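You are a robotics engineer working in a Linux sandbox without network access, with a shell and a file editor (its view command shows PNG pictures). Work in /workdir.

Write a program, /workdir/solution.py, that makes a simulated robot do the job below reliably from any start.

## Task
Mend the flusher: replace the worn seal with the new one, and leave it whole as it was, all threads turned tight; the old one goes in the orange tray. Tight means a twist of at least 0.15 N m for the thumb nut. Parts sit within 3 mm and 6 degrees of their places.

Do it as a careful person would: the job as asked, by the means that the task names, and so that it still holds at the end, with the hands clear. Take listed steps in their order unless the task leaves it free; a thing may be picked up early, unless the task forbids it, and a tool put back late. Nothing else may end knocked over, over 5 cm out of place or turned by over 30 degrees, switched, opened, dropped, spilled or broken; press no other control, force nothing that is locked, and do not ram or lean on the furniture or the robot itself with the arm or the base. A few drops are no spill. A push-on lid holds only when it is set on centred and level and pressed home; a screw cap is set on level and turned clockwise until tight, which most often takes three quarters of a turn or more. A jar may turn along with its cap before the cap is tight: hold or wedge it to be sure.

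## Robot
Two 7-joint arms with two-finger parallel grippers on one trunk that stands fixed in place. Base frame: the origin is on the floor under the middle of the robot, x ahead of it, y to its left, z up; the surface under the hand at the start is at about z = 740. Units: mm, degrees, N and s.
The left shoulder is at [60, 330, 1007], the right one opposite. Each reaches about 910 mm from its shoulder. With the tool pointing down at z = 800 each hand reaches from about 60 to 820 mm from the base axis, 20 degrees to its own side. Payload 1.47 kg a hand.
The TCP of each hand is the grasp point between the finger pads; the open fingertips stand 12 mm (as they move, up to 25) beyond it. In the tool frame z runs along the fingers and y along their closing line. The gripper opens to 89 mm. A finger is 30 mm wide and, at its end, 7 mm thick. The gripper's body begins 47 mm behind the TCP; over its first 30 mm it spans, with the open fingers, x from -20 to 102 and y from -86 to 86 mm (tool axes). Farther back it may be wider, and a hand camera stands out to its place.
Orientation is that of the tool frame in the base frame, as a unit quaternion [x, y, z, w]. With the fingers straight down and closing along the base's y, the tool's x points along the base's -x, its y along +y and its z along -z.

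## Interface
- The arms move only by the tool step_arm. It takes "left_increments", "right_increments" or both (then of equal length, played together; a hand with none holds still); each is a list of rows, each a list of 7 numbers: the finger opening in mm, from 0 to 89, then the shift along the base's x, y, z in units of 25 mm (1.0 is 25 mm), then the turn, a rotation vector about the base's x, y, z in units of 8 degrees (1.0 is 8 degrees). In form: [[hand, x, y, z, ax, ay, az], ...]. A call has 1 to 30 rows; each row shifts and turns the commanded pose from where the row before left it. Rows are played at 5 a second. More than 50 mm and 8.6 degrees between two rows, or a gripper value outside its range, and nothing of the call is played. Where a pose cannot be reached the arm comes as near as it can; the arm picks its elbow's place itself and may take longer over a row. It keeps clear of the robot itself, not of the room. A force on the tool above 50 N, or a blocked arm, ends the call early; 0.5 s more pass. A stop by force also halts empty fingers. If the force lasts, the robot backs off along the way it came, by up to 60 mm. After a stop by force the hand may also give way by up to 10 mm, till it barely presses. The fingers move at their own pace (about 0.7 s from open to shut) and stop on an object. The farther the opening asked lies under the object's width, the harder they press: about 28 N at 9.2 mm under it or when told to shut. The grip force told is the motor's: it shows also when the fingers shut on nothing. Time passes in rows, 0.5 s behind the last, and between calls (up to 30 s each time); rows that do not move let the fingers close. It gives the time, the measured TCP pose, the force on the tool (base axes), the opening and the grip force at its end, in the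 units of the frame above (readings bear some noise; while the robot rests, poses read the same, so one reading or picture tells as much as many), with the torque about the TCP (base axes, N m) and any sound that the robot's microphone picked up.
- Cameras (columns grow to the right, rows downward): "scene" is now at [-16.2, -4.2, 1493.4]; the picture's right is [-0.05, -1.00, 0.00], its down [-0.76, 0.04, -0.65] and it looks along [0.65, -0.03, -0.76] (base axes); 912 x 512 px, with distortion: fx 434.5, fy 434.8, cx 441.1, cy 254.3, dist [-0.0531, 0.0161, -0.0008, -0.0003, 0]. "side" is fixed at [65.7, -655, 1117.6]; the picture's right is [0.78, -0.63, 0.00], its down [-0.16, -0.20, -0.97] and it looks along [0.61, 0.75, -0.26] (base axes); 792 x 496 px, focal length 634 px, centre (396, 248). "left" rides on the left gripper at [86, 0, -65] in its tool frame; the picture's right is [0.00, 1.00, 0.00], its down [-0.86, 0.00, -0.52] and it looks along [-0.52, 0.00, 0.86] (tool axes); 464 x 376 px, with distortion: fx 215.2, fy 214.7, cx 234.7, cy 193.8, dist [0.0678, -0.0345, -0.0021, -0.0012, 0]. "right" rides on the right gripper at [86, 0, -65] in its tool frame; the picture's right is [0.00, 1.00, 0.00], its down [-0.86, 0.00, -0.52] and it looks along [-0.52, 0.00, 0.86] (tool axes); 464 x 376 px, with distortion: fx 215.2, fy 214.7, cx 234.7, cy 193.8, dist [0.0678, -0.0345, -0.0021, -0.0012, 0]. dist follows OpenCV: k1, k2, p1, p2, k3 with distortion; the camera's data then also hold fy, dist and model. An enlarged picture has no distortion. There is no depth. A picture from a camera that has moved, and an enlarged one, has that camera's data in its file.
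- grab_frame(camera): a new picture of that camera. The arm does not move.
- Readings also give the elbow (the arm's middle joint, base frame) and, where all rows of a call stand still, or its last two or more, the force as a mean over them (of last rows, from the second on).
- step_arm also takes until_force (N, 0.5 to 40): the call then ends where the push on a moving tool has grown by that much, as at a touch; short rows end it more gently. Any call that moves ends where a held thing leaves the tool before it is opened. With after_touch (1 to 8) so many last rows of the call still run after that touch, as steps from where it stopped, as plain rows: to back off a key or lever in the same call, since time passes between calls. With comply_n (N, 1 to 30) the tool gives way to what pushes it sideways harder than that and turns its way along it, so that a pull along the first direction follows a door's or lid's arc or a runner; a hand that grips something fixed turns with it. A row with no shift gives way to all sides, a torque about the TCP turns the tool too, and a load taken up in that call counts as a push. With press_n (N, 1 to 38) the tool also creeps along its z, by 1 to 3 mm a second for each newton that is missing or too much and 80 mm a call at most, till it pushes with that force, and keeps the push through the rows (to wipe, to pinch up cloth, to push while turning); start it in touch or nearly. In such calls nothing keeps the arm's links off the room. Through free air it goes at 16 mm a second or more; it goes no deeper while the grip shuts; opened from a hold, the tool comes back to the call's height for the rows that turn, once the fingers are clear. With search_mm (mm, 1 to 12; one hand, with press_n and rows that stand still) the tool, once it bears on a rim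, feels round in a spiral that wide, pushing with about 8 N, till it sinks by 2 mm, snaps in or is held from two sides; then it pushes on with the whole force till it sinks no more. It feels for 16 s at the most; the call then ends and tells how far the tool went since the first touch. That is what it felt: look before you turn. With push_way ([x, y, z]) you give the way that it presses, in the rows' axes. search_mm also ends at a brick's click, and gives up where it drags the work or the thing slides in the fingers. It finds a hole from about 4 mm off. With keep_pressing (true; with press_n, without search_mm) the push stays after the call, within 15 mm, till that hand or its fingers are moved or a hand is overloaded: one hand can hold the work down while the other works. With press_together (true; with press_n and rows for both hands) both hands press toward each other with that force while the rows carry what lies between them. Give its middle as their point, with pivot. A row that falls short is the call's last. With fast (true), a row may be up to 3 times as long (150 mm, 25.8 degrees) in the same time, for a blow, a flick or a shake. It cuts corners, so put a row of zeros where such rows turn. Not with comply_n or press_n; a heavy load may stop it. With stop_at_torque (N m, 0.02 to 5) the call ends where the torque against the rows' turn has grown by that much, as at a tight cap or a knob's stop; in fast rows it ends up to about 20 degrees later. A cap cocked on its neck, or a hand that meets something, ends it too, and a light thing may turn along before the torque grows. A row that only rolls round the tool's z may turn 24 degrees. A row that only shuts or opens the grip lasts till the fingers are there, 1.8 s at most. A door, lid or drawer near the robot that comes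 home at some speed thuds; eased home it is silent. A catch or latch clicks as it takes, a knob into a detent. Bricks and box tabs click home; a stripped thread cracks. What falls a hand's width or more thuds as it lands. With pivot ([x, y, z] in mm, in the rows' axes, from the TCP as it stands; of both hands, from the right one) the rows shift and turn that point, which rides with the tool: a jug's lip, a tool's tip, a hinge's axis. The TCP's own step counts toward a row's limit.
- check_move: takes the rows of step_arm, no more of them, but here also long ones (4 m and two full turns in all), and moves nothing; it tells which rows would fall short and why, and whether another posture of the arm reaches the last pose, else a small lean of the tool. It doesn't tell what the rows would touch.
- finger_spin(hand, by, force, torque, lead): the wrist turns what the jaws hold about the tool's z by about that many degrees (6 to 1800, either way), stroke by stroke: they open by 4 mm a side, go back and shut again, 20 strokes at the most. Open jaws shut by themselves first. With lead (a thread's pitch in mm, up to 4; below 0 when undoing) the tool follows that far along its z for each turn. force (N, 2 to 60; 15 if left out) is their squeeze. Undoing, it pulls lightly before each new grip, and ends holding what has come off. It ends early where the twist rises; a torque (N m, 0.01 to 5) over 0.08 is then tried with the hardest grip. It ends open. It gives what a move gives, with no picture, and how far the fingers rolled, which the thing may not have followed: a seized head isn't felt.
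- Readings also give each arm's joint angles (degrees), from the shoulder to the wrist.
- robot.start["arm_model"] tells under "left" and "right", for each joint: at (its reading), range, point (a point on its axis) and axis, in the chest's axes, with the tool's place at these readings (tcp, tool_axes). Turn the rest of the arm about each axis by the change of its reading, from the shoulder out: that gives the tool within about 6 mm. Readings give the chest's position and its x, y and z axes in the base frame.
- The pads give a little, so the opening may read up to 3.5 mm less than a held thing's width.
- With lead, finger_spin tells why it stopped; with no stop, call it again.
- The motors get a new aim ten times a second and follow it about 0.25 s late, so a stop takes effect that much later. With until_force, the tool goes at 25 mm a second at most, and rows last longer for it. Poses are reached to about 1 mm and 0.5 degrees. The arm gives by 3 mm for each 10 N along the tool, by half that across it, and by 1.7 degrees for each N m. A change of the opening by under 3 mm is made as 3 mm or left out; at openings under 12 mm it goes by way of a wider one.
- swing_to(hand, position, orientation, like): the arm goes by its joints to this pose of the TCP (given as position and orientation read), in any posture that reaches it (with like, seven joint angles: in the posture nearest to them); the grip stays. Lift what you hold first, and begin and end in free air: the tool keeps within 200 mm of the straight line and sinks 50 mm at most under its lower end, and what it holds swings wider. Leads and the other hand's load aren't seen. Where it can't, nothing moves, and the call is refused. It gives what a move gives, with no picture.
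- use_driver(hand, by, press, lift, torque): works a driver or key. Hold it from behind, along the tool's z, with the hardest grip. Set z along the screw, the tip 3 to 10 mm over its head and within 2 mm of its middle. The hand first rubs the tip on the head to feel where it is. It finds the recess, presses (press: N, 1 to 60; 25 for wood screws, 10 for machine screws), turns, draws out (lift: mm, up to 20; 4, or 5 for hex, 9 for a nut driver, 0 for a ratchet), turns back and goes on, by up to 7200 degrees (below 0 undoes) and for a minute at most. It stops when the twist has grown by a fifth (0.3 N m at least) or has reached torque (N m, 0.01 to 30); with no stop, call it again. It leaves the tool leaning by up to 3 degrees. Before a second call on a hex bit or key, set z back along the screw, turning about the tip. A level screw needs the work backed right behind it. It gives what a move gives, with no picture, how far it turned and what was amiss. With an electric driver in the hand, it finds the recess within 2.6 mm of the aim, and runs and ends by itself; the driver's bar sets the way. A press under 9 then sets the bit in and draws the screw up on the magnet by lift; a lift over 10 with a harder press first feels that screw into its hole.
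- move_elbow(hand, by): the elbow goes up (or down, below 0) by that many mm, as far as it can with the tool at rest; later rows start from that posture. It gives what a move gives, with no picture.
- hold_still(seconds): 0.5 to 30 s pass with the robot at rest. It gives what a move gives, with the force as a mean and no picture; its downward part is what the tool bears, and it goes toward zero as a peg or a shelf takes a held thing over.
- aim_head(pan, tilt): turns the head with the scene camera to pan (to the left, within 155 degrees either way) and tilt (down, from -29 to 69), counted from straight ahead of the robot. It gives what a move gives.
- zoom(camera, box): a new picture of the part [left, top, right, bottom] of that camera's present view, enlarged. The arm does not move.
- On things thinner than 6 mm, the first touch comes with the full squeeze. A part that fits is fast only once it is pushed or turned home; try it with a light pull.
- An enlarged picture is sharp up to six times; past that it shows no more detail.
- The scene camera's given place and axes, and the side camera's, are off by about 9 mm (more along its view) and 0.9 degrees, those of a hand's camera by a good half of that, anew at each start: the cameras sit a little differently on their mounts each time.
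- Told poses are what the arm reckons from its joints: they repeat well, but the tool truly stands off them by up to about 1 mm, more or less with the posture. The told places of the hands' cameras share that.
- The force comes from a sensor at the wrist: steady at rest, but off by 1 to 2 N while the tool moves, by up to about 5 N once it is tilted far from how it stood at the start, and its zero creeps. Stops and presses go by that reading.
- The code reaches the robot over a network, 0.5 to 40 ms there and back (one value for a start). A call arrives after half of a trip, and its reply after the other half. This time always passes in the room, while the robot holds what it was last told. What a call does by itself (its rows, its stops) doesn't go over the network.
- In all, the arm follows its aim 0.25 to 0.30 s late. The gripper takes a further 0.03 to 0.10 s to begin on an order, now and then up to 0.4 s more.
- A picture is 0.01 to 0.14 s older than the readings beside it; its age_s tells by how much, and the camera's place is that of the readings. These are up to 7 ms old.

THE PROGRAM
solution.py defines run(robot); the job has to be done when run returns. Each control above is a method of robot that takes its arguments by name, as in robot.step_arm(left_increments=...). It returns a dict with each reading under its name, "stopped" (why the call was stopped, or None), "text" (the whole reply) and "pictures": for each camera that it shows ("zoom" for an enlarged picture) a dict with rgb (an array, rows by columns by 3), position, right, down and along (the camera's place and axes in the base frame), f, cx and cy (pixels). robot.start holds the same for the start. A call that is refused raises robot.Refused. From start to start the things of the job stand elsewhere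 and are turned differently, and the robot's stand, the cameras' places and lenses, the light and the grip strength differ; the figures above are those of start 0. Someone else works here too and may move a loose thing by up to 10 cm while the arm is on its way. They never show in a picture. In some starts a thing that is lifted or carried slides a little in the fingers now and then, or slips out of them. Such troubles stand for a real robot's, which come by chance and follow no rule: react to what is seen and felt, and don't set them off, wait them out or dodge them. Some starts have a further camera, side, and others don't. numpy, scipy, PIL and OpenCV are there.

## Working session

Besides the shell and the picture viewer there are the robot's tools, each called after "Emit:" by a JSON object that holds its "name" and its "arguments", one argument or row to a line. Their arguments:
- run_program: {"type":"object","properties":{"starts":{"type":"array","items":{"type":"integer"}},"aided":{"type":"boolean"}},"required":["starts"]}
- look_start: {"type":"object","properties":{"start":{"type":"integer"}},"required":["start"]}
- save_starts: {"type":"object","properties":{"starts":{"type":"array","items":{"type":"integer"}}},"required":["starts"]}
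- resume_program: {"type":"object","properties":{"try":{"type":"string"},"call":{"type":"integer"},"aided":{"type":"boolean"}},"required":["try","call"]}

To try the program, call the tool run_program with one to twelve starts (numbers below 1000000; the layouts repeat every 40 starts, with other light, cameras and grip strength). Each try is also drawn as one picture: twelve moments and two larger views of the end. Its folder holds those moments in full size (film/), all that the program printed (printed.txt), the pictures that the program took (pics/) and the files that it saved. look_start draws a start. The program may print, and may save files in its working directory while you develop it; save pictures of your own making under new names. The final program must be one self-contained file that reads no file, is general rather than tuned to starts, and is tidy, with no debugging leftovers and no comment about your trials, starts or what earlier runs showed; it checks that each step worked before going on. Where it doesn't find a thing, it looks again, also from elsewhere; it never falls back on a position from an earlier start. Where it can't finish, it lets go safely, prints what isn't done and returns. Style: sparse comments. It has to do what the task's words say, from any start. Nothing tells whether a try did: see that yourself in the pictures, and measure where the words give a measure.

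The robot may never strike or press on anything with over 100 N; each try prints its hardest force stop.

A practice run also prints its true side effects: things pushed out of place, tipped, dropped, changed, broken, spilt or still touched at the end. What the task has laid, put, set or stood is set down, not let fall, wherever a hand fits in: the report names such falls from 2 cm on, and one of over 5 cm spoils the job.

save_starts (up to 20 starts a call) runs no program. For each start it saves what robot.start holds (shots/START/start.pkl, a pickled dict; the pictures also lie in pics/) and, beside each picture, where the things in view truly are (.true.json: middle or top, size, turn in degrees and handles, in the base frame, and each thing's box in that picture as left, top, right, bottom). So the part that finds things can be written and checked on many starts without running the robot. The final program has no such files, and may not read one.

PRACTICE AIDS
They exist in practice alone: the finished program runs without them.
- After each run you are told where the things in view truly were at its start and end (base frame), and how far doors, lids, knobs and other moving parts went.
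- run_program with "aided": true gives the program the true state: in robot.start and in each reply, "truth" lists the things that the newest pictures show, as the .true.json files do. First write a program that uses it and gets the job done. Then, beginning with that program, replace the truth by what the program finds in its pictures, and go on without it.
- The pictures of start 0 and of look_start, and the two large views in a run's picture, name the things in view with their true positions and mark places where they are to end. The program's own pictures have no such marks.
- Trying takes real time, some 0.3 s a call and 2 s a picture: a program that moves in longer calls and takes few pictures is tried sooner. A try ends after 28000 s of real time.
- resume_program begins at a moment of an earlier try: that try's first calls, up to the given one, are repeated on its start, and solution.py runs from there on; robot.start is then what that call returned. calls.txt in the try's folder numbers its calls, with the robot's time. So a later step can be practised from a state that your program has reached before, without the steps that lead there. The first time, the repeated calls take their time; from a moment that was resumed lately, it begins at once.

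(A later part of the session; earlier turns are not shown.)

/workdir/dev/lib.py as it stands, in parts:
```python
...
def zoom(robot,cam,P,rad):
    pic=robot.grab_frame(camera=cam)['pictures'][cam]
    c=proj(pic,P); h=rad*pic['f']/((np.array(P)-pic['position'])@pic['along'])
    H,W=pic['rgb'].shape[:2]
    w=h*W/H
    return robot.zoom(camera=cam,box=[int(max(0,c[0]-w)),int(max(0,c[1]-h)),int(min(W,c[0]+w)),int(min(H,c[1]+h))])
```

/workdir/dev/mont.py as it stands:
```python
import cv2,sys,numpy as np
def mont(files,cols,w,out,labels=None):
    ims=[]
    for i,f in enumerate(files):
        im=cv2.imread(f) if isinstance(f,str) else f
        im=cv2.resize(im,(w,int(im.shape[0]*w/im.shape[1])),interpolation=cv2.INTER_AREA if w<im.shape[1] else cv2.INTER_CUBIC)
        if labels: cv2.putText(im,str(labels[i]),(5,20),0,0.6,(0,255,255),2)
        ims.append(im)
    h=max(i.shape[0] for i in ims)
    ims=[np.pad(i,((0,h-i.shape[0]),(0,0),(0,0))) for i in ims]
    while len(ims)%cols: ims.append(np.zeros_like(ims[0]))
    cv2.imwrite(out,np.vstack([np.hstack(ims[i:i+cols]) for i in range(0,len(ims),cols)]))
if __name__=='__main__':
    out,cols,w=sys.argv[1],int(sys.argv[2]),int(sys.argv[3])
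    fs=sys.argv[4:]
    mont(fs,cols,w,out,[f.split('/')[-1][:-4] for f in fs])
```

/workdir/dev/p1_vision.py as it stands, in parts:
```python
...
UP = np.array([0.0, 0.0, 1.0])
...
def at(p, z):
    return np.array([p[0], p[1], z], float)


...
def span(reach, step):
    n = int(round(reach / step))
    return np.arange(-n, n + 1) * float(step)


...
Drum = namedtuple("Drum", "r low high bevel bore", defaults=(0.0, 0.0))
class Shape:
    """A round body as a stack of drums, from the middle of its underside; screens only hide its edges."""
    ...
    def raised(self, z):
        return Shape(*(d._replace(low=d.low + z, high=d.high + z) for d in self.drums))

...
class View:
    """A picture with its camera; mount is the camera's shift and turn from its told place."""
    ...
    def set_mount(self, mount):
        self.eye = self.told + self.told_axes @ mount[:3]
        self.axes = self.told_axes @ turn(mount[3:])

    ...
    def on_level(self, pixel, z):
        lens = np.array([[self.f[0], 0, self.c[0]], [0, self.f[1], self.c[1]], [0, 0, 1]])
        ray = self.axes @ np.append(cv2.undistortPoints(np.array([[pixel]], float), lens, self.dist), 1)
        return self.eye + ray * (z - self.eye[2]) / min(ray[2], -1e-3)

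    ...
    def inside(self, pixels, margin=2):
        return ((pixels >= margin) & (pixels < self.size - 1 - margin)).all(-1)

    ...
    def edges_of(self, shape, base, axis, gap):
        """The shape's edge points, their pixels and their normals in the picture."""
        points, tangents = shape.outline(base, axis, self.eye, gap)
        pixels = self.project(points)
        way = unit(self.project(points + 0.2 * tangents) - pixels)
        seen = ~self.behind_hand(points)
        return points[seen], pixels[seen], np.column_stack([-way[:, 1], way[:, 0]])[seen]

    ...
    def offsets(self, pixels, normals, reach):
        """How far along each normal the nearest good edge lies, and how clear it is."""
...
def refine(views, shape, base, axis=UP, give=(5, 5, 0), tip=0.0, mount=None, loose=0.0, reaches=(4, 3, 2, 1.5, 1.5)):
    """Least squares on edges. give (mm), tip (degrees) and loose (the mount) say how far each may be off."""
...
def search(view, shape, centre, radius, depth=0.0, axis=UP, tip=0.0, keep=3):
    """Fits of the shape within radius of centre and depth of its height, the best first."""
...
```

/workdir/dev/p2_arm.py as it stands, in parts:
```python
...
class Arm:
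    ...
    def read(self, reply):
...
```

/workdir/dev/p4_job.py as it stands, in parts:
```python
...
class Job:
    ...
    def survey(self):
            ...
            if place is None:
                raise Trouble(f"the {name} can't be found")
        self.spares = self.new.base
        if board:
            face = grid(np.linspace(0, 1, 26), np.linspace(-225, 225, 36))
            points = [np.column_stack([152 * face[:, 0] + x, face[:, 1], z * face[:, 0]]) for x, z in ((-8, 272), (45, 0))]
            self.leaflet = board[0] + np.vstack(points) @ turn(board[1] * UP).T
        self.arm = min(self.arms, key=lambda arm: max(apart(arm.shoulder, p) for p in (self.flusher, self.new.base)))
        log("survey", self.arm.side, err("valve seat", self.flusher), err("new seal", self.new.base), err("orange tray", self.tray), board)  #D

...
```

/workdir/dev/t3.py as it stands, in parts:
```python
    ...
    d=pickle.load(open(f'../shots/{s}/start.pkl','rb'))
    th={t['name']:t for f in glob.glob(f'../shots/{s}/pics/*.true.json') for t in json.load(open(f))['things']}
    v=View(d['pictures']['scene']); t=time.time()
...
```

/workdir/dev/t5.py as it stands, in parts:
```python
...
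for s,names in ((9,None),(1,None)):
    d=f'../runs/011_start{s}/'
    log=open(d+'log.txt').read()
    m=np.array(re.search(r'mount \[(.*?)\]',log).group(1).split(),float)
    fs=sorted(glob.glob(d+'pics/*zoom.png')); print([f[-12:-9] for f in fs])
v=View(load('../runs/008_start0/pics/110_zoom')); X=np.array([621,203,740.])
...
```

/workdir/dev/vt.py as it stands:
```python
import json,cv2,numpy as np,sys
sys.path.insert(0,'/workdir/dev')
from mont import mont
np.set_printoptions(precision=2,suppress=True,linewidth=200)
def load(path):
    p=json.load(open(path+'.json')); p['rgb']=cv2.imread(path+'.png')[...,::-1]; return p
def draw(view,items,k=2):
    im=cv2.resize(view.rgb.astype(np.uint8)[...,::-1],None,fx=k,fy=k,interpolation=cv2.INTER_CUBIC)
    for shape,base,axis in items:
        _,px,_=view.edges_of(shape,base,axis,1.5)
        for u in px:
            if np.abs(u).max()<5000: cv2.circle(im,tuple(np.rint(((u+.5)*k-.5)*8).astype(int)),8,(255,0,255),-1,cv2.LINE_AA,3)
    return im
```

View /workdir/dev/v.png

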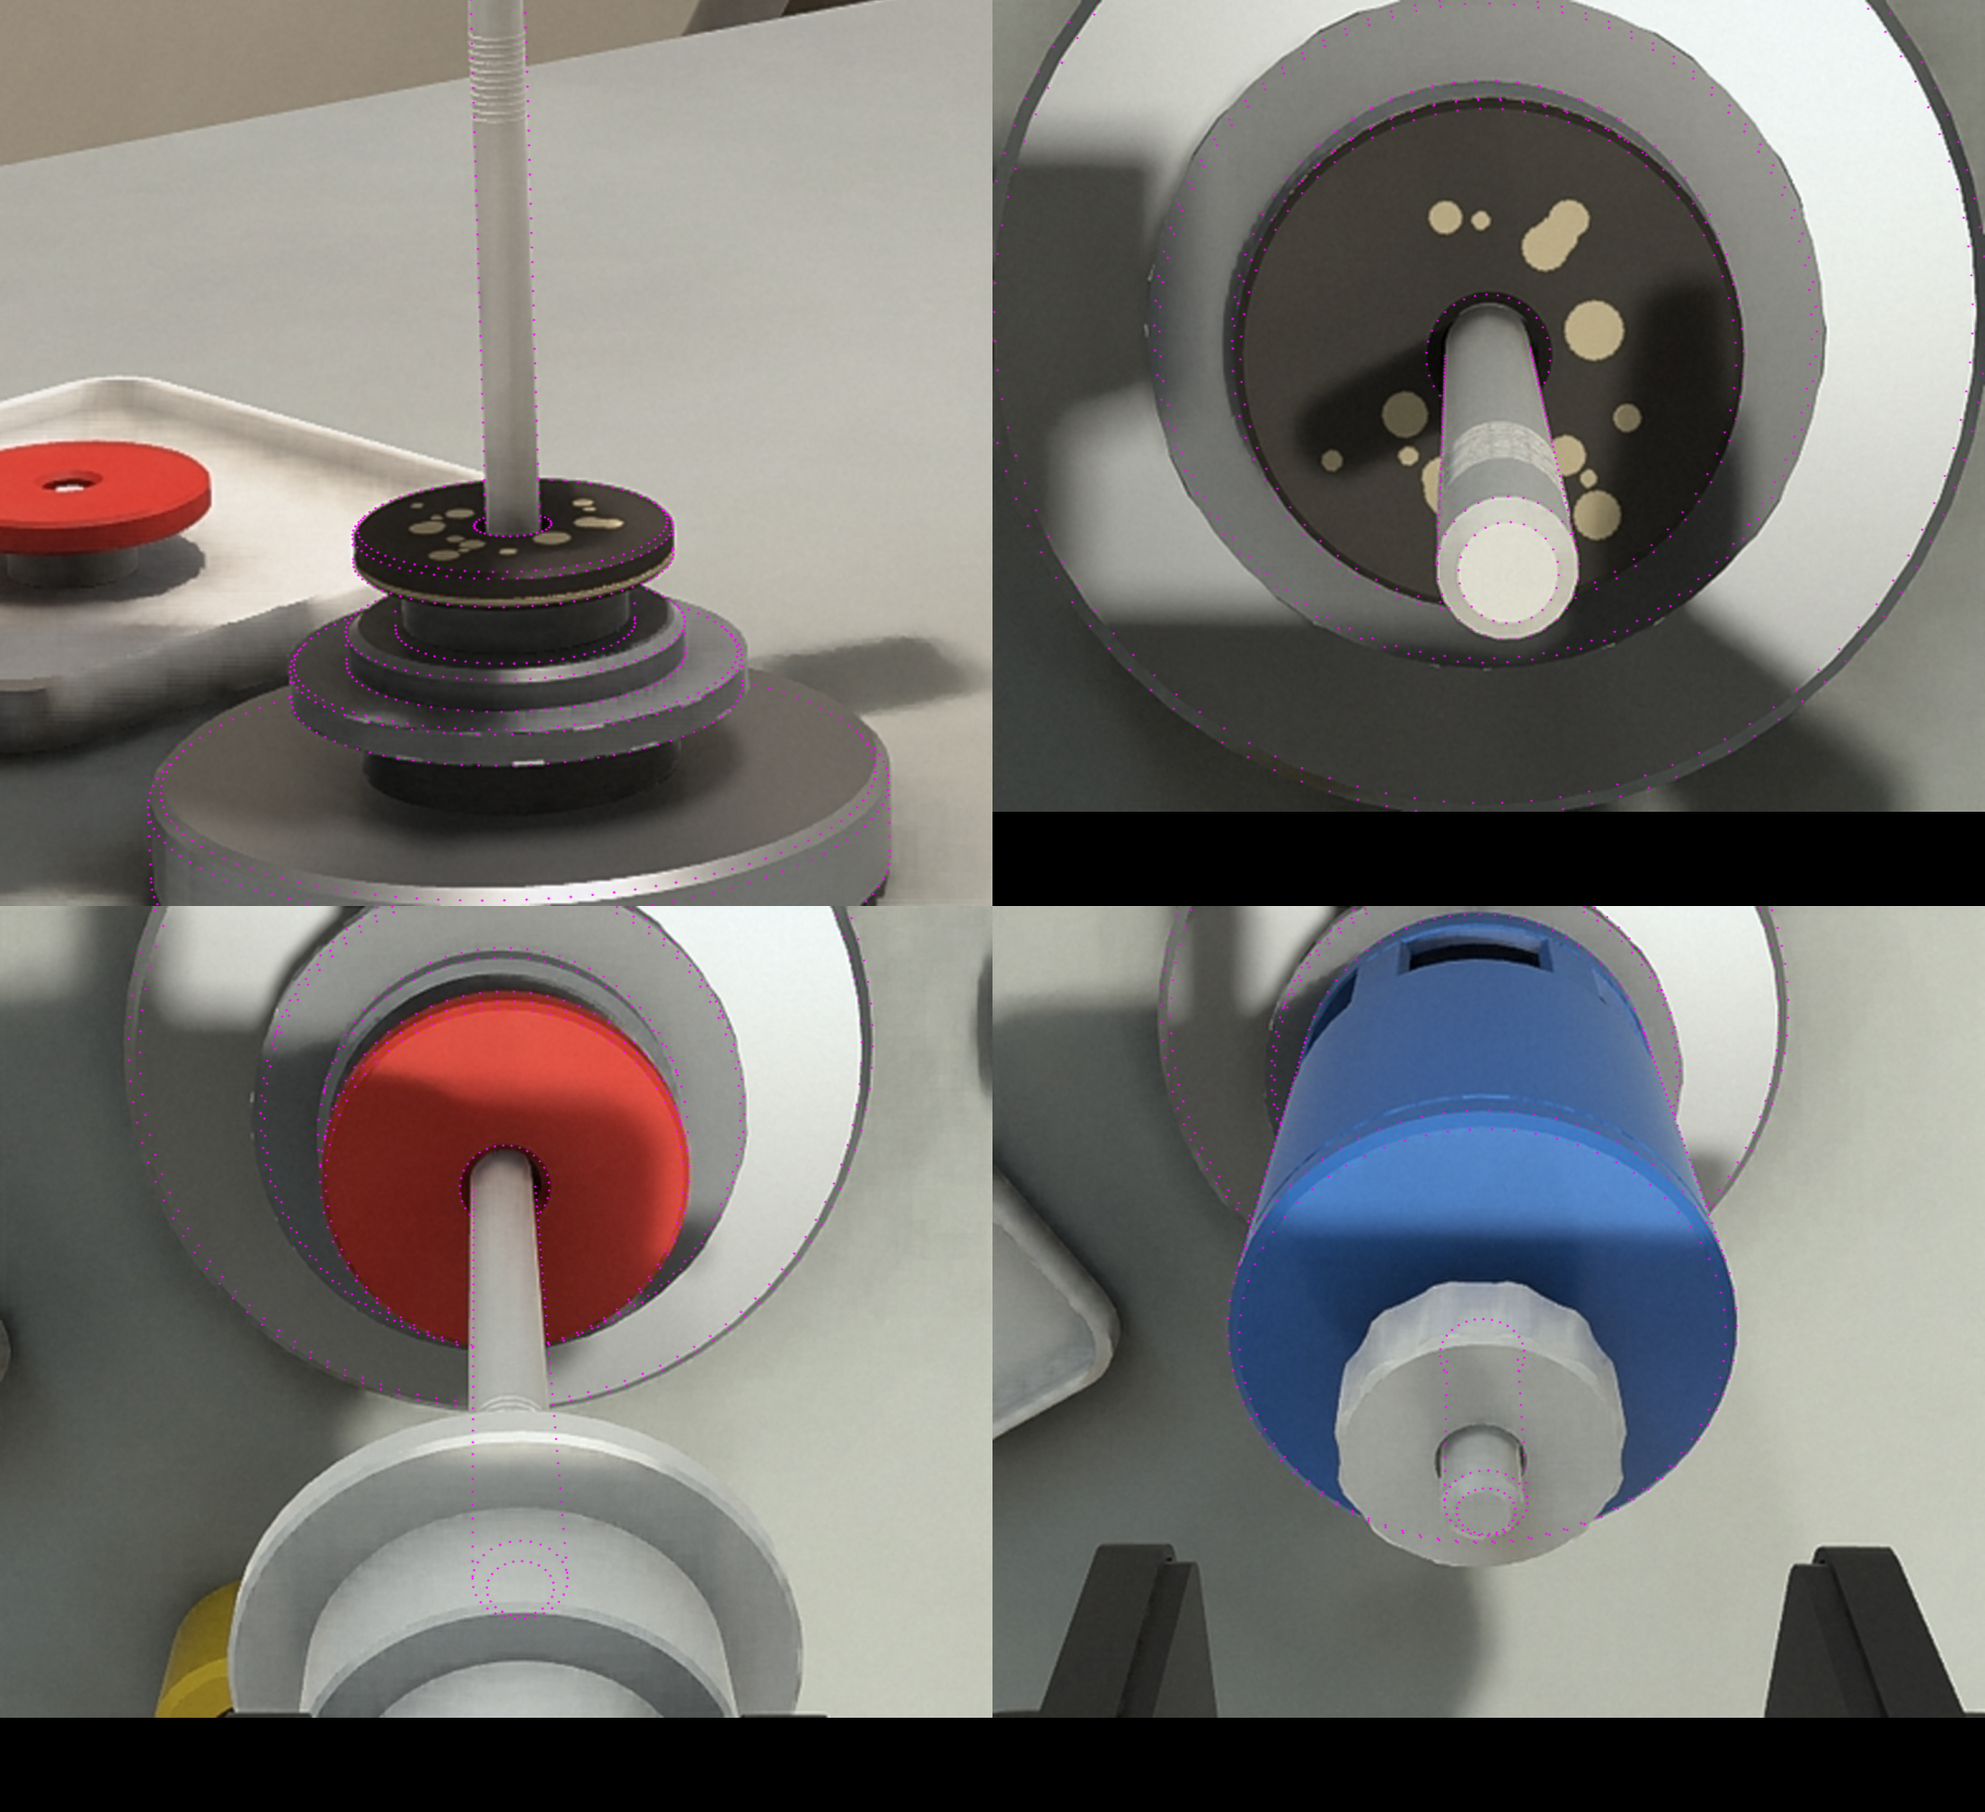

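```bash
cd /workdir/dev; python3 - <<'EOF'
import json,glob
seen={}
for f in glob.glob('../shots/*/pics/*.true.json')+glob.glob('../runs/01*/pics/*.true.json'):
    for t in json.load(open(f))['things']: seen.setdefault(t['name'],set()).add(tuple(t['size']))
for k,v in seen.items():
    if any(w in k for w in('seal','valve','nut','cap','float','tube','tray','leaflet')): print(k,list(v)[:4])
EOF
cat > fitshapes.py <<'EOF'
from vt import *
from p1_vision import *
import glob,re,sys,time
P=dict(br=56,bh=18,bb=2,fr=34.2,fl=29,fh=35,fb=0.01,sr=25.5,sh=40,sb=1.2,or_=17.5,rr=4,rb=1.2,
 er=24,eb=0.8,eo=5.8,tr=22,th=3,tb=0.5,cr=16,ch=16,cb=0.01,ur=12,ub=1,uo=4.8,lr=22,lb=2,lo=13,gr=29,gb=1.5,go=4.8,nr=14.6,nb=0.5,no=4.6,pr=11,pb=1.2)
def shapes(p):
    g=lambda *n:[p[x] if isinstance(x,str) else x for x in n]
    return dict(seat=Shape(Drum(*g('br',0,'bh','bb')),Drum(*g('fr','fl','fh','fb')),Drum(*g('sr',33.5,'sh','sb')),Drum(*g('or_',39,50)),Drum(*g('rr',50,146,'rb'))),
     seal=Shape(Drum(*g('er',0,6,'eb','eo'))),tube=Shape(Drum(*g('tr',0,'th','tb')),Drum(*g('cr','th','ch','cb')),Drum(*g('ur','ch',54,'ub','uo'))),
     float=Shape(Drum(*g('lr',0,28,'lb','lo'))),cage=Shape(Drum(*g('gr',0,83,'gb','go'))),nut=Shape(Drum(*g('nr',0,12,'nb','no'))),cap=Shape(Drum(*g('pr',0,17,'pb'))))
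order=['seal','tube','float','cage','nut','cap']; home=dict(zip(order,(50,56,72,35,118,136)))
def make(p,what):
    S=shapes(p)
    if isinstance(what,str): return S[what]
    return sum((S[k].raised(home[k]) for k in order[:what]),S['seat'])
data=[];cals=[]
for s in (1,2,3,4,5,6,8,9,11):
    d=f'../runs/011_start{s}/'; L=open(d+'log.txt').read().split('\n')
    m=np.array(re.search(r'mount \[(.*?)\]','\n'.join(L)).group(1).split(),float)
    fs=iter(sorted(glob.glob(d+'pics/*zoom.png')))
    X=np.array([*[t for f in glob.glob(f'../shots/{s}/pics/*.true.json') for t in json.load(open(f))['things'] if t['name']=='valve seat'][0]['centre'][:2],740.])
    items=[]
    for i,l in enumerate(L):
        w=l.split()
        if len(w)<3 or w[2] not in('cal','flusher','hold','sight'): continue
        pic=load(next(fs)[:-4])
        if pic.get('camera','')=='right' or (s==3 and 105<int(w[0][1:])<125): continue
        v=View(pic,m); name=lambda t:[k for k in order if k in t][0]
        if w[2]=='cal':
            if int(w[0][1:])<30: items.append([v,6,X,True])
        elif w[2]=='flusher' and 'level' in L[i+1] and int(w[0][1:])<200: items.append([v,order.index(name(L[i+1]))+1,X,False])
        elif w[2]=='sight' and 'worn' not in l:
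            k=name(l); z=754 if k=='seal' else 740
            c=v.on_level(v.size/2,z+make(P,k).height/2); items.append([v,k,at(c,z),False])
    for it in items:
        f=search(it[0],make(P,it[1]),it[2],12,keep=2)[0]; it[2]=f.base
    data+=items; cals.append([[it for it in items if it[3]],items,m])
def score(p,its):
    out=[]
    for v,what,b,_ in its:
        _,px,n=v.edges_of(make(p,what),b,UP,2.0); ok=v.inside(px,4)
        miss,clear=v.offsets(px[ok],n[ok],2.5); out.append(np.mean(clear*np.exp(-(miss/1.3)**2)))
    return np.mean(out)
owner=dict(b='seat',f='seat',s='seat',o='seat',r='seat',e='seal',t='tube',c='tube',u='tube',l='float',g='cage',n='nut',p='cap')
for rnd in range(3):
    for k in P:
        if k in('er','lr','gr','pr','tr','br'): continue
        o=owner[k[0]]
        its=[it for it in data if (o=='seat' and it[1] in(1,2,3,4)) or it[1]==o or (o!='seat' and it[1]==order.index(o)+1)]
        vals=[x for x in P[k]+span(2,1)*(0.5,0.25,0.12)[rnd]*(2 if k in('bh','fl','ch','or_') else 1) if x>0]
        sc=[score({**P,k:x},its) for x in vals]; P[k]=round(float(vals[int(np.argmax(sc))]),2)
    for c in cals:
        f=refine([it[0] for it in c[0]],make(P,6),c[0][-1][2],mount=c[2],loose=1.0); c[2]=f.mount
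        for it in c[1]:
            it[0].set_mount(f.mount); it[2]=refine([it[0]],make(P,it[1]),it[2]).base
    print(P,{w:round(score(P,[it for it in data if it[1]==w]),2) for w in [1,2,3,4,5,6]+order},flush=True)
for k in('er','lr','gr','pr','tr','br'):
    o=owner[k[0]]; its=[it for it in data if (o=='seat' and it[1] in(1,2,3,4)) or it[1]==o]
    print(k,[round(score({**P,k:P[k]+x},its),2) for x in span(0.45,0.15)])
EOF
time timeout 560 python3 fitshapes.py
```

```text
valve seat [(112.0, 112.0, 146.0)]
new seal [(48.0, 46.0, 6.0)]
valve cage [(58.0, 58.0, 83.0)]
thumb nut [(30.0, 29.0, 12.0)]
rod cap [(22.0, 22.0, 17.0)]
worn seal [(48.0, 46.0, 6.0)]
orange tray [(116.0, 116.0)]
spares tray [(130.0, 130.0, 18.0)]
scrap tray [(130.0, 130.0, 25.0)]
lift tube [(44.0, 42.0, 54.0)]
flusher leaflet [(420.0, 193.0, 265.0)]
{'br': 56, 'bh': 18.0, 'bb': 2.0, 'fr': 34.7, 'fl': 31.0, 'fh': 35.0, 'fb': 0.01, 'sr': 25.0, 'sh': 41.0, 'sb': 1.2, 'or_': 15.5, 'rr': 4.0, 'rb': 1.2, 'er': 24, 'eb': 0.8, 'eo': 5.8, 'tr': 22, 'th': 4.0, 'tb': 0.5, 'cr': 16.0, 'ch': 16.0, 'cb': 0.01, 'ur': 12.0, 'ub': 1.0, 'uo': 4.8, 'lr': 22, 'lb': 2.0, 'lo': 13.0, 'gr': 29, 'gb': 1.5, 'go': 4.8, 'nr': 14.6, 'nb': 0.5, 'no': 4.6, 'pr': 11, 'pb': 1.2} {1: np.float64(0.6), 2: np.float64(0.51), 3: np.float64(0.56), 4: np.float64(0.53), 5: np.float64(0.59), 6: np.float64(0.64), 'seal': np.float64(0.65), 'tube': np.float64(0.6), 'float': np.float64(0.68), 'cage': np.float64(0.62), 'nut': np.float64(0.45), 'cap': np.float64(0.49)}
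{'br': 56, 'bh': 18.0, 'bb': 2.0, 'fr': 34.7, 'fl': 32.0, 'fh': 35.0, 'fb': 0.01, 'sr': 25.25, 'sh': 41.25, 'sb': 1.7, 'or_': 14.5, 'rr': 4.0, 'rb': 1.2, 'er': 24, 'eb': 0.8, 'eo': 5.8, 'tr': 22, 'th': 4.25, 'tb': 0.25, 'cr': 16.0, 'ch': 15.5, 'cb': 0.01, 'ur': 12.0, 'ub': 1.25, 'uo': 4.8, 'lr': 22, 'lb': 2.0, 'lo': 12.75, 'gr': 29, 'gb': 1.25, 'go': 4.8, 'nr': 14.6, 'nb': 0.5, 'no': 4.6, 'pr': 11, 'pb': 1.2} {1: np.float64(0.64), 2: np.float64(0.54), 3: np.float64(0.57), 4: np.float64(0.59), 5: np.float64(0.65), 6: np.float64(0.67), 'seal': np.float64(0.68), 'tube': np.float64(0.64), 'float': np.float64(0.74), 'cage': np.float64(0.68), 'nut': np.float64(0.46), 'cap': np.float64(0.49)}
{'br': 56, 'bh': 18.0, 'bb': 2.0, 'fr': 34.7, 'fl': 32.48, 'fh': 35.24, 'fb': 0.01, 'sr': 25.25, 'sh': 41.01, 'sb': 1.7, 'or_': 14.02, 'rr': 4.0, 'rb': 1.2, 'er': 24, 'eb': 0.92, 'eo': 5.92, 'tr': 22, 'th': 4.01, 'tb': 0.01, 'cr': 16.0, 'ch': 15.5, 'cb': 0.01, 'ur': 12.0, 'ub': 1.25, 'uo': 4.92, 'lr': 22, 'lb': 2.0, 'lo': 12.75, 'gr': 29, 'gb': 1.25, 'go': 4.8, 'nr': 14.6, 'nb': 0.5, 'no': 4.6, 'pr': 11, 'pb': 1.2} {1: np.float64(0.64), 2: np.float64(0.56), 3: np.float64(0.57), 4: np.float64(0.59), 5: np.float64(0.65), 6: np.float64(0.67), 'seal': np.float64(0.72), 'tube': np.float64(0.66), 'float': np.float64(0.74), 'cage': np.float64(0.68), 'nut': np.float64(0.46), 'cap': np.float64(0.49)}
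er [np.float64(0.25), np.float64(0.3), np.float64(0.54), np.float64(0.72), np.float64(0.56), np.float64(0.32), np.float64(0.31)]
lr [np.float64(0.21), np.float64(0.27), np.float64(0.52), np.float64(0.74), np.float64(0.58), np.float64(0.33), np.float64(0.26)]
gr [np.float64(0.34), np.float64(0.48), np.float64(0.64), np.float64(0.68), np.float64(0.54), np.float64(0.35), np.float64(0.22)]
pr [np.float64(0.06), np.float64(0.11), np.float64(0.29), np.float64(0.49), np.float64(0.3), np.float64(0.16), np.float64(0.14)]
tr [np.float64(0.55), np.float64(0.57), np.float64(0.62), np.float64(0.66), np.float64(0.63), np.float64(0.55), np.float64(0.5)]
br [np.float64(0.55), np.float64(0.57), np.float64(0.58), np.float64(0.59), np.float64(0.59), np.float64(0.57), np.float64(0.55)]
real	1m17.101s
user	1m15.843s
sys	0m1.010s
```

```bash
cd /workdir/runs; grep -H " hold " 011*/log.txt | awk -F'[][]' '{split($4,a," "); if (a[1]^2+a[2]^2+a[3]^2>2.2) print}' | cut -c10-170; grep -h "  tray\|down worn" 011*/log.txt | cut -c1-80; grep -h survey 011*/log.txt | cut -c1-150; grep -H " down " 011*/log.txt | awk '{print $4,$5,$6,$7}' | awk '{x=($3 ~ /^[-0-9]/)?$3:$2; if (x>1.2||x<-1.2) print}' | grep -v worn; grep -H "   # step" 011*/log.txt | grep -v "heard: pop" | cut -c1-250
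```

```text
1/log.txt:[37 233s]   hold thumb nut 0.5 [-0.3 -0.3  3. ] [0.4 0.5 0. ] true err [ 0.4 -0.2 -0.3] tilt 1
1/log.txt:[79 304s]   hold lift tube 0.5 [-1.6  0.9  1.4] [-0.  -0.3  0. ] true err [-1.9 -0.7 -0.8]
1/log.txt:[92 328s]   hold worn seal 0.31 [-4.   1.6  3. ] [-0.7 -0.9 -0.4] true err [-1.4 -1.4 -5.3] tilt 2
11/log.txt:[81 315s]   hold lift tube 0.57 [-1.3 -0.6  1.5] [0.2 0.2 0. ] true err [-1.2  0.4 -0.8]
11/log.txt:[96 343s]   hold worn seal 0.52 [-0.2 -0.6  1.5] [-1.6  1.5 -1. ] true err [ 0.2 -0.1 -1.2] tilt 1
11/log.txt:[118 373s]   hold new seal 0.57 [-2.1 -0.7  2.4] [-1.1  1.4 -0.7] true err [-0.4  0.5 -3.4] tilt 2
11/log.txt:[137 403s]   hold lift tube 0.57 [-0.9 -0.9  1.1] [-0.1  0.4  0. ] true err [-0.9  1.  -1.5]
12/log.txt:[39 220s]   hold thumb nut 0.52 [ 0.7 -0.2  3.2] [-0.3  0.4  0. ] true err [-0.5  0.6 -0.5]
2/log.txt:[80 309s]   hold lift tube 0.48 [-0.8 -0.6  1.2] [-0.4  0.2  0. ] true err [-0.4  0.7 -0.7]
2/log.txt:[94 333s]   hold worn seal 0.48 [ 1.4 -0.3  0.7] [-3.1  1.8 -1.9] true err [1.  0.6 0.6] tilt 4
3/log.txt:[93 333s]   hold worn seal 0.56 [-1.6  0.7  1.8] [-0.9 -2.4 -0.5] true err [-0.9  0.3 -1.9] tilt 4
3/log.txt:[134 396s]   hold new seal 0.32 [-1.9  0.3  2.4] [-1.7  0.5 -1.1] true err [-0.9  1.2 -4. ] tilt 2
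4/log.txt:[39 234s]   hold thumb nut 0.53 [-0.9  0.7  1.2] [ 0.5 -0.   0. ] true err [ 0.6 -0.1 -0.6]
4/log.txt:[80 302s]   hold lift tube 0.51 [-2.  -0.9  1.9] [-0.2  0.3  0. ] true err [-0.7  1.  -1.2]
4/log.txt:[94 329s]   hold worn seal 0.54 [-0.8 -0.5  2.5] [-3.1  0.4 -1.9] true err [ 0.4  0.4 -0.8] tilt 1
5/log.txt:[133 387s]   hold lift tube 0.5 [-1.  -1.   0.9] [-0.1  0.3  0. ] true err [ 0.   0.7 -0.9]
6/log.txt:[38 234s]   hold thumb nut 0.55 [-0.1 -0.9  2.8] [0.2 0.4 0. ] true err [ 0.  -0.7 -0.4] tilt 1
6/log.txt:[80 305s]   hold lift tube 0.51 [-1.5  0.3  1.6] [-0.2  0.1  0. ] true err [-2.2  1.  -1.6]
7/log.txt:[37 246s]   hold thumb nut 0.55 [-1.5 -0.3  1. ] [ 0.9 -0.8  0. ] true err [ 1.3 -0.2 -0.1] tilt 2
8/log.txt:[39 235s]   hold thumb nut 0.57 [0.4 0.1 1.9] [1.1 0.1 0. ] true err [0.7 0.7 0.2] tilt 2
8/log.txt:[80 305s]   hold lift tube 0.53 [-0.8 -0.6  1.5] [-0.   0.1  0. ] true err [-0.1  1.4 -0.8]
8/log.txt:[94 330s]   hold worn seal 0.55 [-0.1 -0.7  1.9] [-1.4 -0.4 -0.9] true err [ 1.4  0.7 -0.5]
9/log.txt:[22 35s]   hold rod cap 0.53 [ 1.5 -0.2 -1. ] [-1.4 -0.1  0. ] true err [0.5 0.6 1.4]
9/log.txt:[39 234s]   hold thumb nut 0.54 [-1.  -0.3  1.3] [-0.2 -1.   0. ] true err [ 0.3 -0.  -0.4] tilt 1
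9/log.txt:[81 305s]   hold lift tube 0.54 [-1.3 -0.1  1.8] [-0.2  0.5  0. ] true err [-2.5  1.3 -0.8] tilt 1
9/log.txt:[95 329s]   hold worn seal 0.35 [-1.2  0.2  1.7] [-1.8 -0.9 -1.2] true err [-1.3  1.  -1.5] tilt 3
9/log.txt:[118 358s]   hold new seal 0.35 [-0.8 -0.   1.8] [-2.1  0.7 -1.4] true err [-0.8  0.2 -1.8] tilt 1
9/log.txt:[138 389s]   hold lift tube 0.54 [-1.4 -0.2  1.2] [-0.4  0.   0. ] true err [-2.7  1.  -2. ]
9/log.txt:[204 477s]   hold thumb nut 0.5 [-1.5 -0.4  1.7] [0.4 0.2 0. ] true err [-2.1  0.6 -1.1]
[95 334s]   tray err [-1.8 -1.3]
[98 338s]   down worn seal 9.138991484468306 [-0.1 -1.   0.6]
[99 348s]   tray False
[102 354s]   down worn seal 7.038991484468397 [ 0.1 -0.3 -0.1]
[97 339s]   tray err [-0.  1.]
[100 344s]   down worn seal 7.438991484468261 [-0.7 -0.5  0.3]
[97 339s]   down worn seal 7.038991484468397 [-0.5  0.3  0.4]
[118 371s]   tray err [-1.9 -2. ]
[121 378s]   down worn seal 0.6615384615383846 [-0.1  0.2  0.4]
[97 333s]   tray err [-0.3  0.8]
[100 338s]   down worn seal 6.938991484468261 [-0.2  0.4  1.5]
[96 336s]   tray False
[99 341s]   down worn seal 6.438991484468374 [ 0.9 -0.2  2. ]
[96 332s]   tray err [ 1.5 -0.8]
[97 334s]   tray False
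[100 339s]   down worn seal 8.13899148446842 [0.2 0.4 0.7]
[98 334s]   tray False
[101 339s]   down worn seal 7.038991484468397 [ 0.2 -0.2  1.4]
[4 8s] survey left err [-11.1   4.3] err [-7.1  5.1] err [ 3.1 13.9] (([796.4,  14.4, 740. ]), (4.0))
[6 10s] survey right err [ 4.8 -8.1] err [ 9.6 -8.4] err [14.2 -9.1] (([ 547.5, -160.7,  740. ]), (184.0))
[5 9s] survey left err [ -4.8 -10.1] err [ 5.6 -5.4] err [  5.3 -11.9] (([799.4, 165.2, 740. ]), (355.0))
[6 10s] survey left err [-18.2   1.3] err [-14.    3.1] err [-12.2   4.1] (([797.2,   3.6, 740. ]), (7.0))
[5 9s] survey left err [-20.7  -5.3] err [-14.3  -3.7] err [-18.4   0. ] (([772.3, 164.7, 740. ]), (0.0))
[4 8s] survey left err [-1. -2.] err [ 3.3 -2.1] err [13.3 -1.3] (([866.,  99., 740.]), (2.0))
[6 10s] survey left err [-19.1 -10.3] err [-12.7 -11.2] err [-7.2 -9.7] (([801.2,  32. , 740. ]), (355.0))
[5 9s] survey left err [-11.4  -6.6] err [-4.5 -5.3] err [-8.4 -2.6] (([841. , 143.9, 740. ]), (351.0))
[5 9s] survey left err [-14.7  13.1] err [-11.8   4.9] err [-10.3  21.9] (([903.8, 194.9, 740. ]), (2.0))
[4 8s] survey left err [ 7.6 -3.1] err [15.2  4. ] err [ 3.6 -4. ] (([829.4,  66.8, 740. ]), (357.0))
[6 10s] survey left err [  3.7 -14.3] err [  8.  -13.1] err [  6.9 -15.9] (([851.3, 149.1, 740. ]), (3.0))
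[6 10s] survey left err [11.7  0.2] err [21.4  3.1] err [10.7  2.8] (([816. , 210.3, 740. ]), (356.0))
rod cap -2.0 [-0.2
thumb nut 2.6700000000000728 [-0.1
thumb nut 1.2699999999999818 [-0.4
thumb nut 2.6700000000000728 [
float -4.286666666666633 [-0.2 -0.2
thumb nut 1.4700000000000273 [0.2
valve cage -1.3000000000000682 [-0.3
011_start10/log.txt:[40 243s]       # step_arm {} | None ['right hand out of reach, approached as far as the arm can: row 5 (row 5: joint 7 at its end (1 is at the shoulder); short by 9.0 mm and 7.0 degrees)', 'the right forearm leant on something, u
011_start11/log.txt:[228 677s]       # step_arm {'until_force': 30} | None ['heard: snap'] [534.1, 312.6, 903.1] 21.6 [ -9.   5.  12. 122.  -1.  52.   1.]
011_start12/log.txt:[40 222s]       # step_arm {} | None ['left hand out of reach, approached as far as the arm can: row 5 (row 5: joint 7 at its end (1 is at the shoulder); short by 6.0 mm and 7.0 degrees)'] [600.1, 101.7, 920.6] 28.3 [  72.   86. -
011_start6/log.txt:[97 333s]       # step_arm {} | None ['left hand out of reach, approached as far as the arm can: row 1 (row 1: the arm is stretched; short by 8.0 mm and 0.0 degrees)'] [764.7, -128.7, 811.5] 44.8 [ 36.  82.  -2.  24. -16.  44.  32.
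011_start7/log.txt:[38 249s]       # step_arm {} | None ['left hand out of reach, approached as far as the arm can: row 6 (row 6: joint 7 at its end (1 is at the shoulder); short by 6.0 mm and 7.0 degrees)'] [671.6, 156.9, 921.0] 28.3 [  56.   81. -1
011_start9/log.txt:[233 663s]       # step_arm {'until_force': 30} | None ['heard: snap'] [567.5, 302.9, 904.2] 21.6 [ -2.  11.   6. 114.  -1.  54.   1.]
```

```bash
cd /workdir/runs; grep -H "down float -4\|down rod cap -2\|down valve cage -1.3" 011*/log.txt | cut -c1-100; f=$(grep -l "down float -4" 011*/log.txt); grep "float" $f | cut -c1-160; n=$(grep "down float -4" $f | sed 's/\[\([0-9]*\).*/\1/'); awk -v n=$n '$1>=n-6 && $1<=n+2' $(dirname $f)/trace.txt | cut -c1-200; grep -h "leant" 011_start10/log.txt; grep "rod cap" 011_start9/log.txt | cut -c1-150
```

```text
011_start1/log.txt:[24 42s]   down rod cap -2.0 [-0.2  0.   0.2]
011_start6/log.txt:[70 290s]   down float -4.286666666666633 [-0.2 -0.2 -0.3]
011_start9/log.txt:[57 268s]   down valve cage -1.3000000000000682 [-0.3  0.   0.6]
[61 271s]   level float -0.3 0.79
[64 278s]   grip float 43.6 [ 0.3 -0.2 -0.6]
[66 282s]   hold float 0.73 [-0.1  0.1 -0.3] [-0.2 -0.4  0. ] true err [-0.7  0.4 -0.7]
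[70 290s]   down float -4.286666666666633 [-0.2 -0.2 -0.3]
64 277.5 step_arm left n1 g33 d[0. 0. 0.] p[546.7, 66.9, 843.2] F[0.3, -0.2, -0.6] T[0.03, 0.05, -0.01] w43.6 j[ 15.  25.  15. 106.  -8.  50.   6.] None []
65 281.5 step_arm left n17 g33 d[ 0.  0. 82.] p[546.4, 66.3, 924.8] F[0.1, 0.0, -0.5] T[0.0, 0.04, -0.01] w43.6 j[ 14.  19.  16. 101.  -6.  61.   4.] None []
67 282.6 step_arm left n2 g33 d[ 5.9 35.8  0. ] p[552.6, 102.8, 925.2] F[0.3, -0.2, -0.7] T[0.03, 0.04, -0.01] w43.2 j[ 12.  16.  14. 104.  -5.  60.   4.] None []
68 284.5 step_arm left n6 g33 d[  17.7  107.3 -123.9] p[570.1, 209.8, 800.6] F[0.1, -0.4, -0.6] T[0.06, 0.02, -0.01] w43.2 j[  5.  24.   8. 115.  -5.  41.   4.] None []
69 285.8 step_arm left n4 g33 d[ -0.    0.1 -19.7] p[570.3, 209.8, 781.5] F[0.5, -0.3, -0.7] T[0.03, 0.08, 0.0] w43.2 j[  6.  26.   8. 116.  -6.  39.   4.] None []
70 289.5 step_arm left n14 g33 d[  0.   0. -16.] p[570.7, 209.5, 767.5] F[-0.2, -0.2, -0.3] T[0.04, 0.01, 0.0] w43.2 j[  6.  28.   8. 116.  -6.  37.   4.] stopped in row 14 (left hand): the force on t
71 290.5 step_arm left n1 g60 d[0. 0. 0.] p[570.7, 209.5, 767.5] F[-0.1, -0.2, -0.6] T[0.03, 0.0, 0.0] w60.4 j[  6.  28.   8. 116.  -6.  37.   4.] None []
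72 291.6 step_arm left n3 g60 d[ 0.  0. 45.] p[570.0, 210.1, 812.4] F[0.0, -0.2, -0.7] T[0.05, 0.01, 0.0] w60.4 j[  5.  22.   8. 115.  -5.  43.   3.] None []
[40 243s]       # step_arm {} | None ['right hand out of reach, approached as far as the arm can: row 5 (row 5: joint 7 at its end (1 is at the shoulder); short by 9.0 mm and 7.0 degrees)', 'the right forearm leant on something, up to 5 N'] [691.3, -133.1, 921.5] 29.6 [ -16.   81.  104.   59.  -88.  106. -175.]
[17 30s]   level rod cap -0.67 0.63
[20 34s]   grip rod cap 21.6 [-0.1 -0.9  0.2]
[22 35s]   hold rod cap 0.53 [ 1.5 -0.2 -1. ] [-1.4 -0.1  0. ] true err [0.5 0.6 1.4]
[26 43s]   down rod cap -0.09999999999990905 [-0.1  0.2  0.3]
[218 646s]   sight rod cap [0.48, 0.18, 0.14] err [-0.8  0.4 -0.5]
[221 650s]   grip rod cap 21.6 [0.5 0.4 0.2]
[226 654s]   hold rod cap 0.53 [1.1 0.  0.1] [-1.1 -0.4  0. ] true err [0.4 0.  0.5]
[229 657s]    on rod cap 139 5 8.2 144.2 [0.2 0.7 0.5] [-0.   0.1  0. ] stopped in row 2 (
[231 660s]    on rod cap 134 5 1.5 137.5 [0.3 0.3 0.8] [-0.   0.1 -0. ] stopped in row 5 (
[236 667s]   level rod cap -0.31 0.62
```

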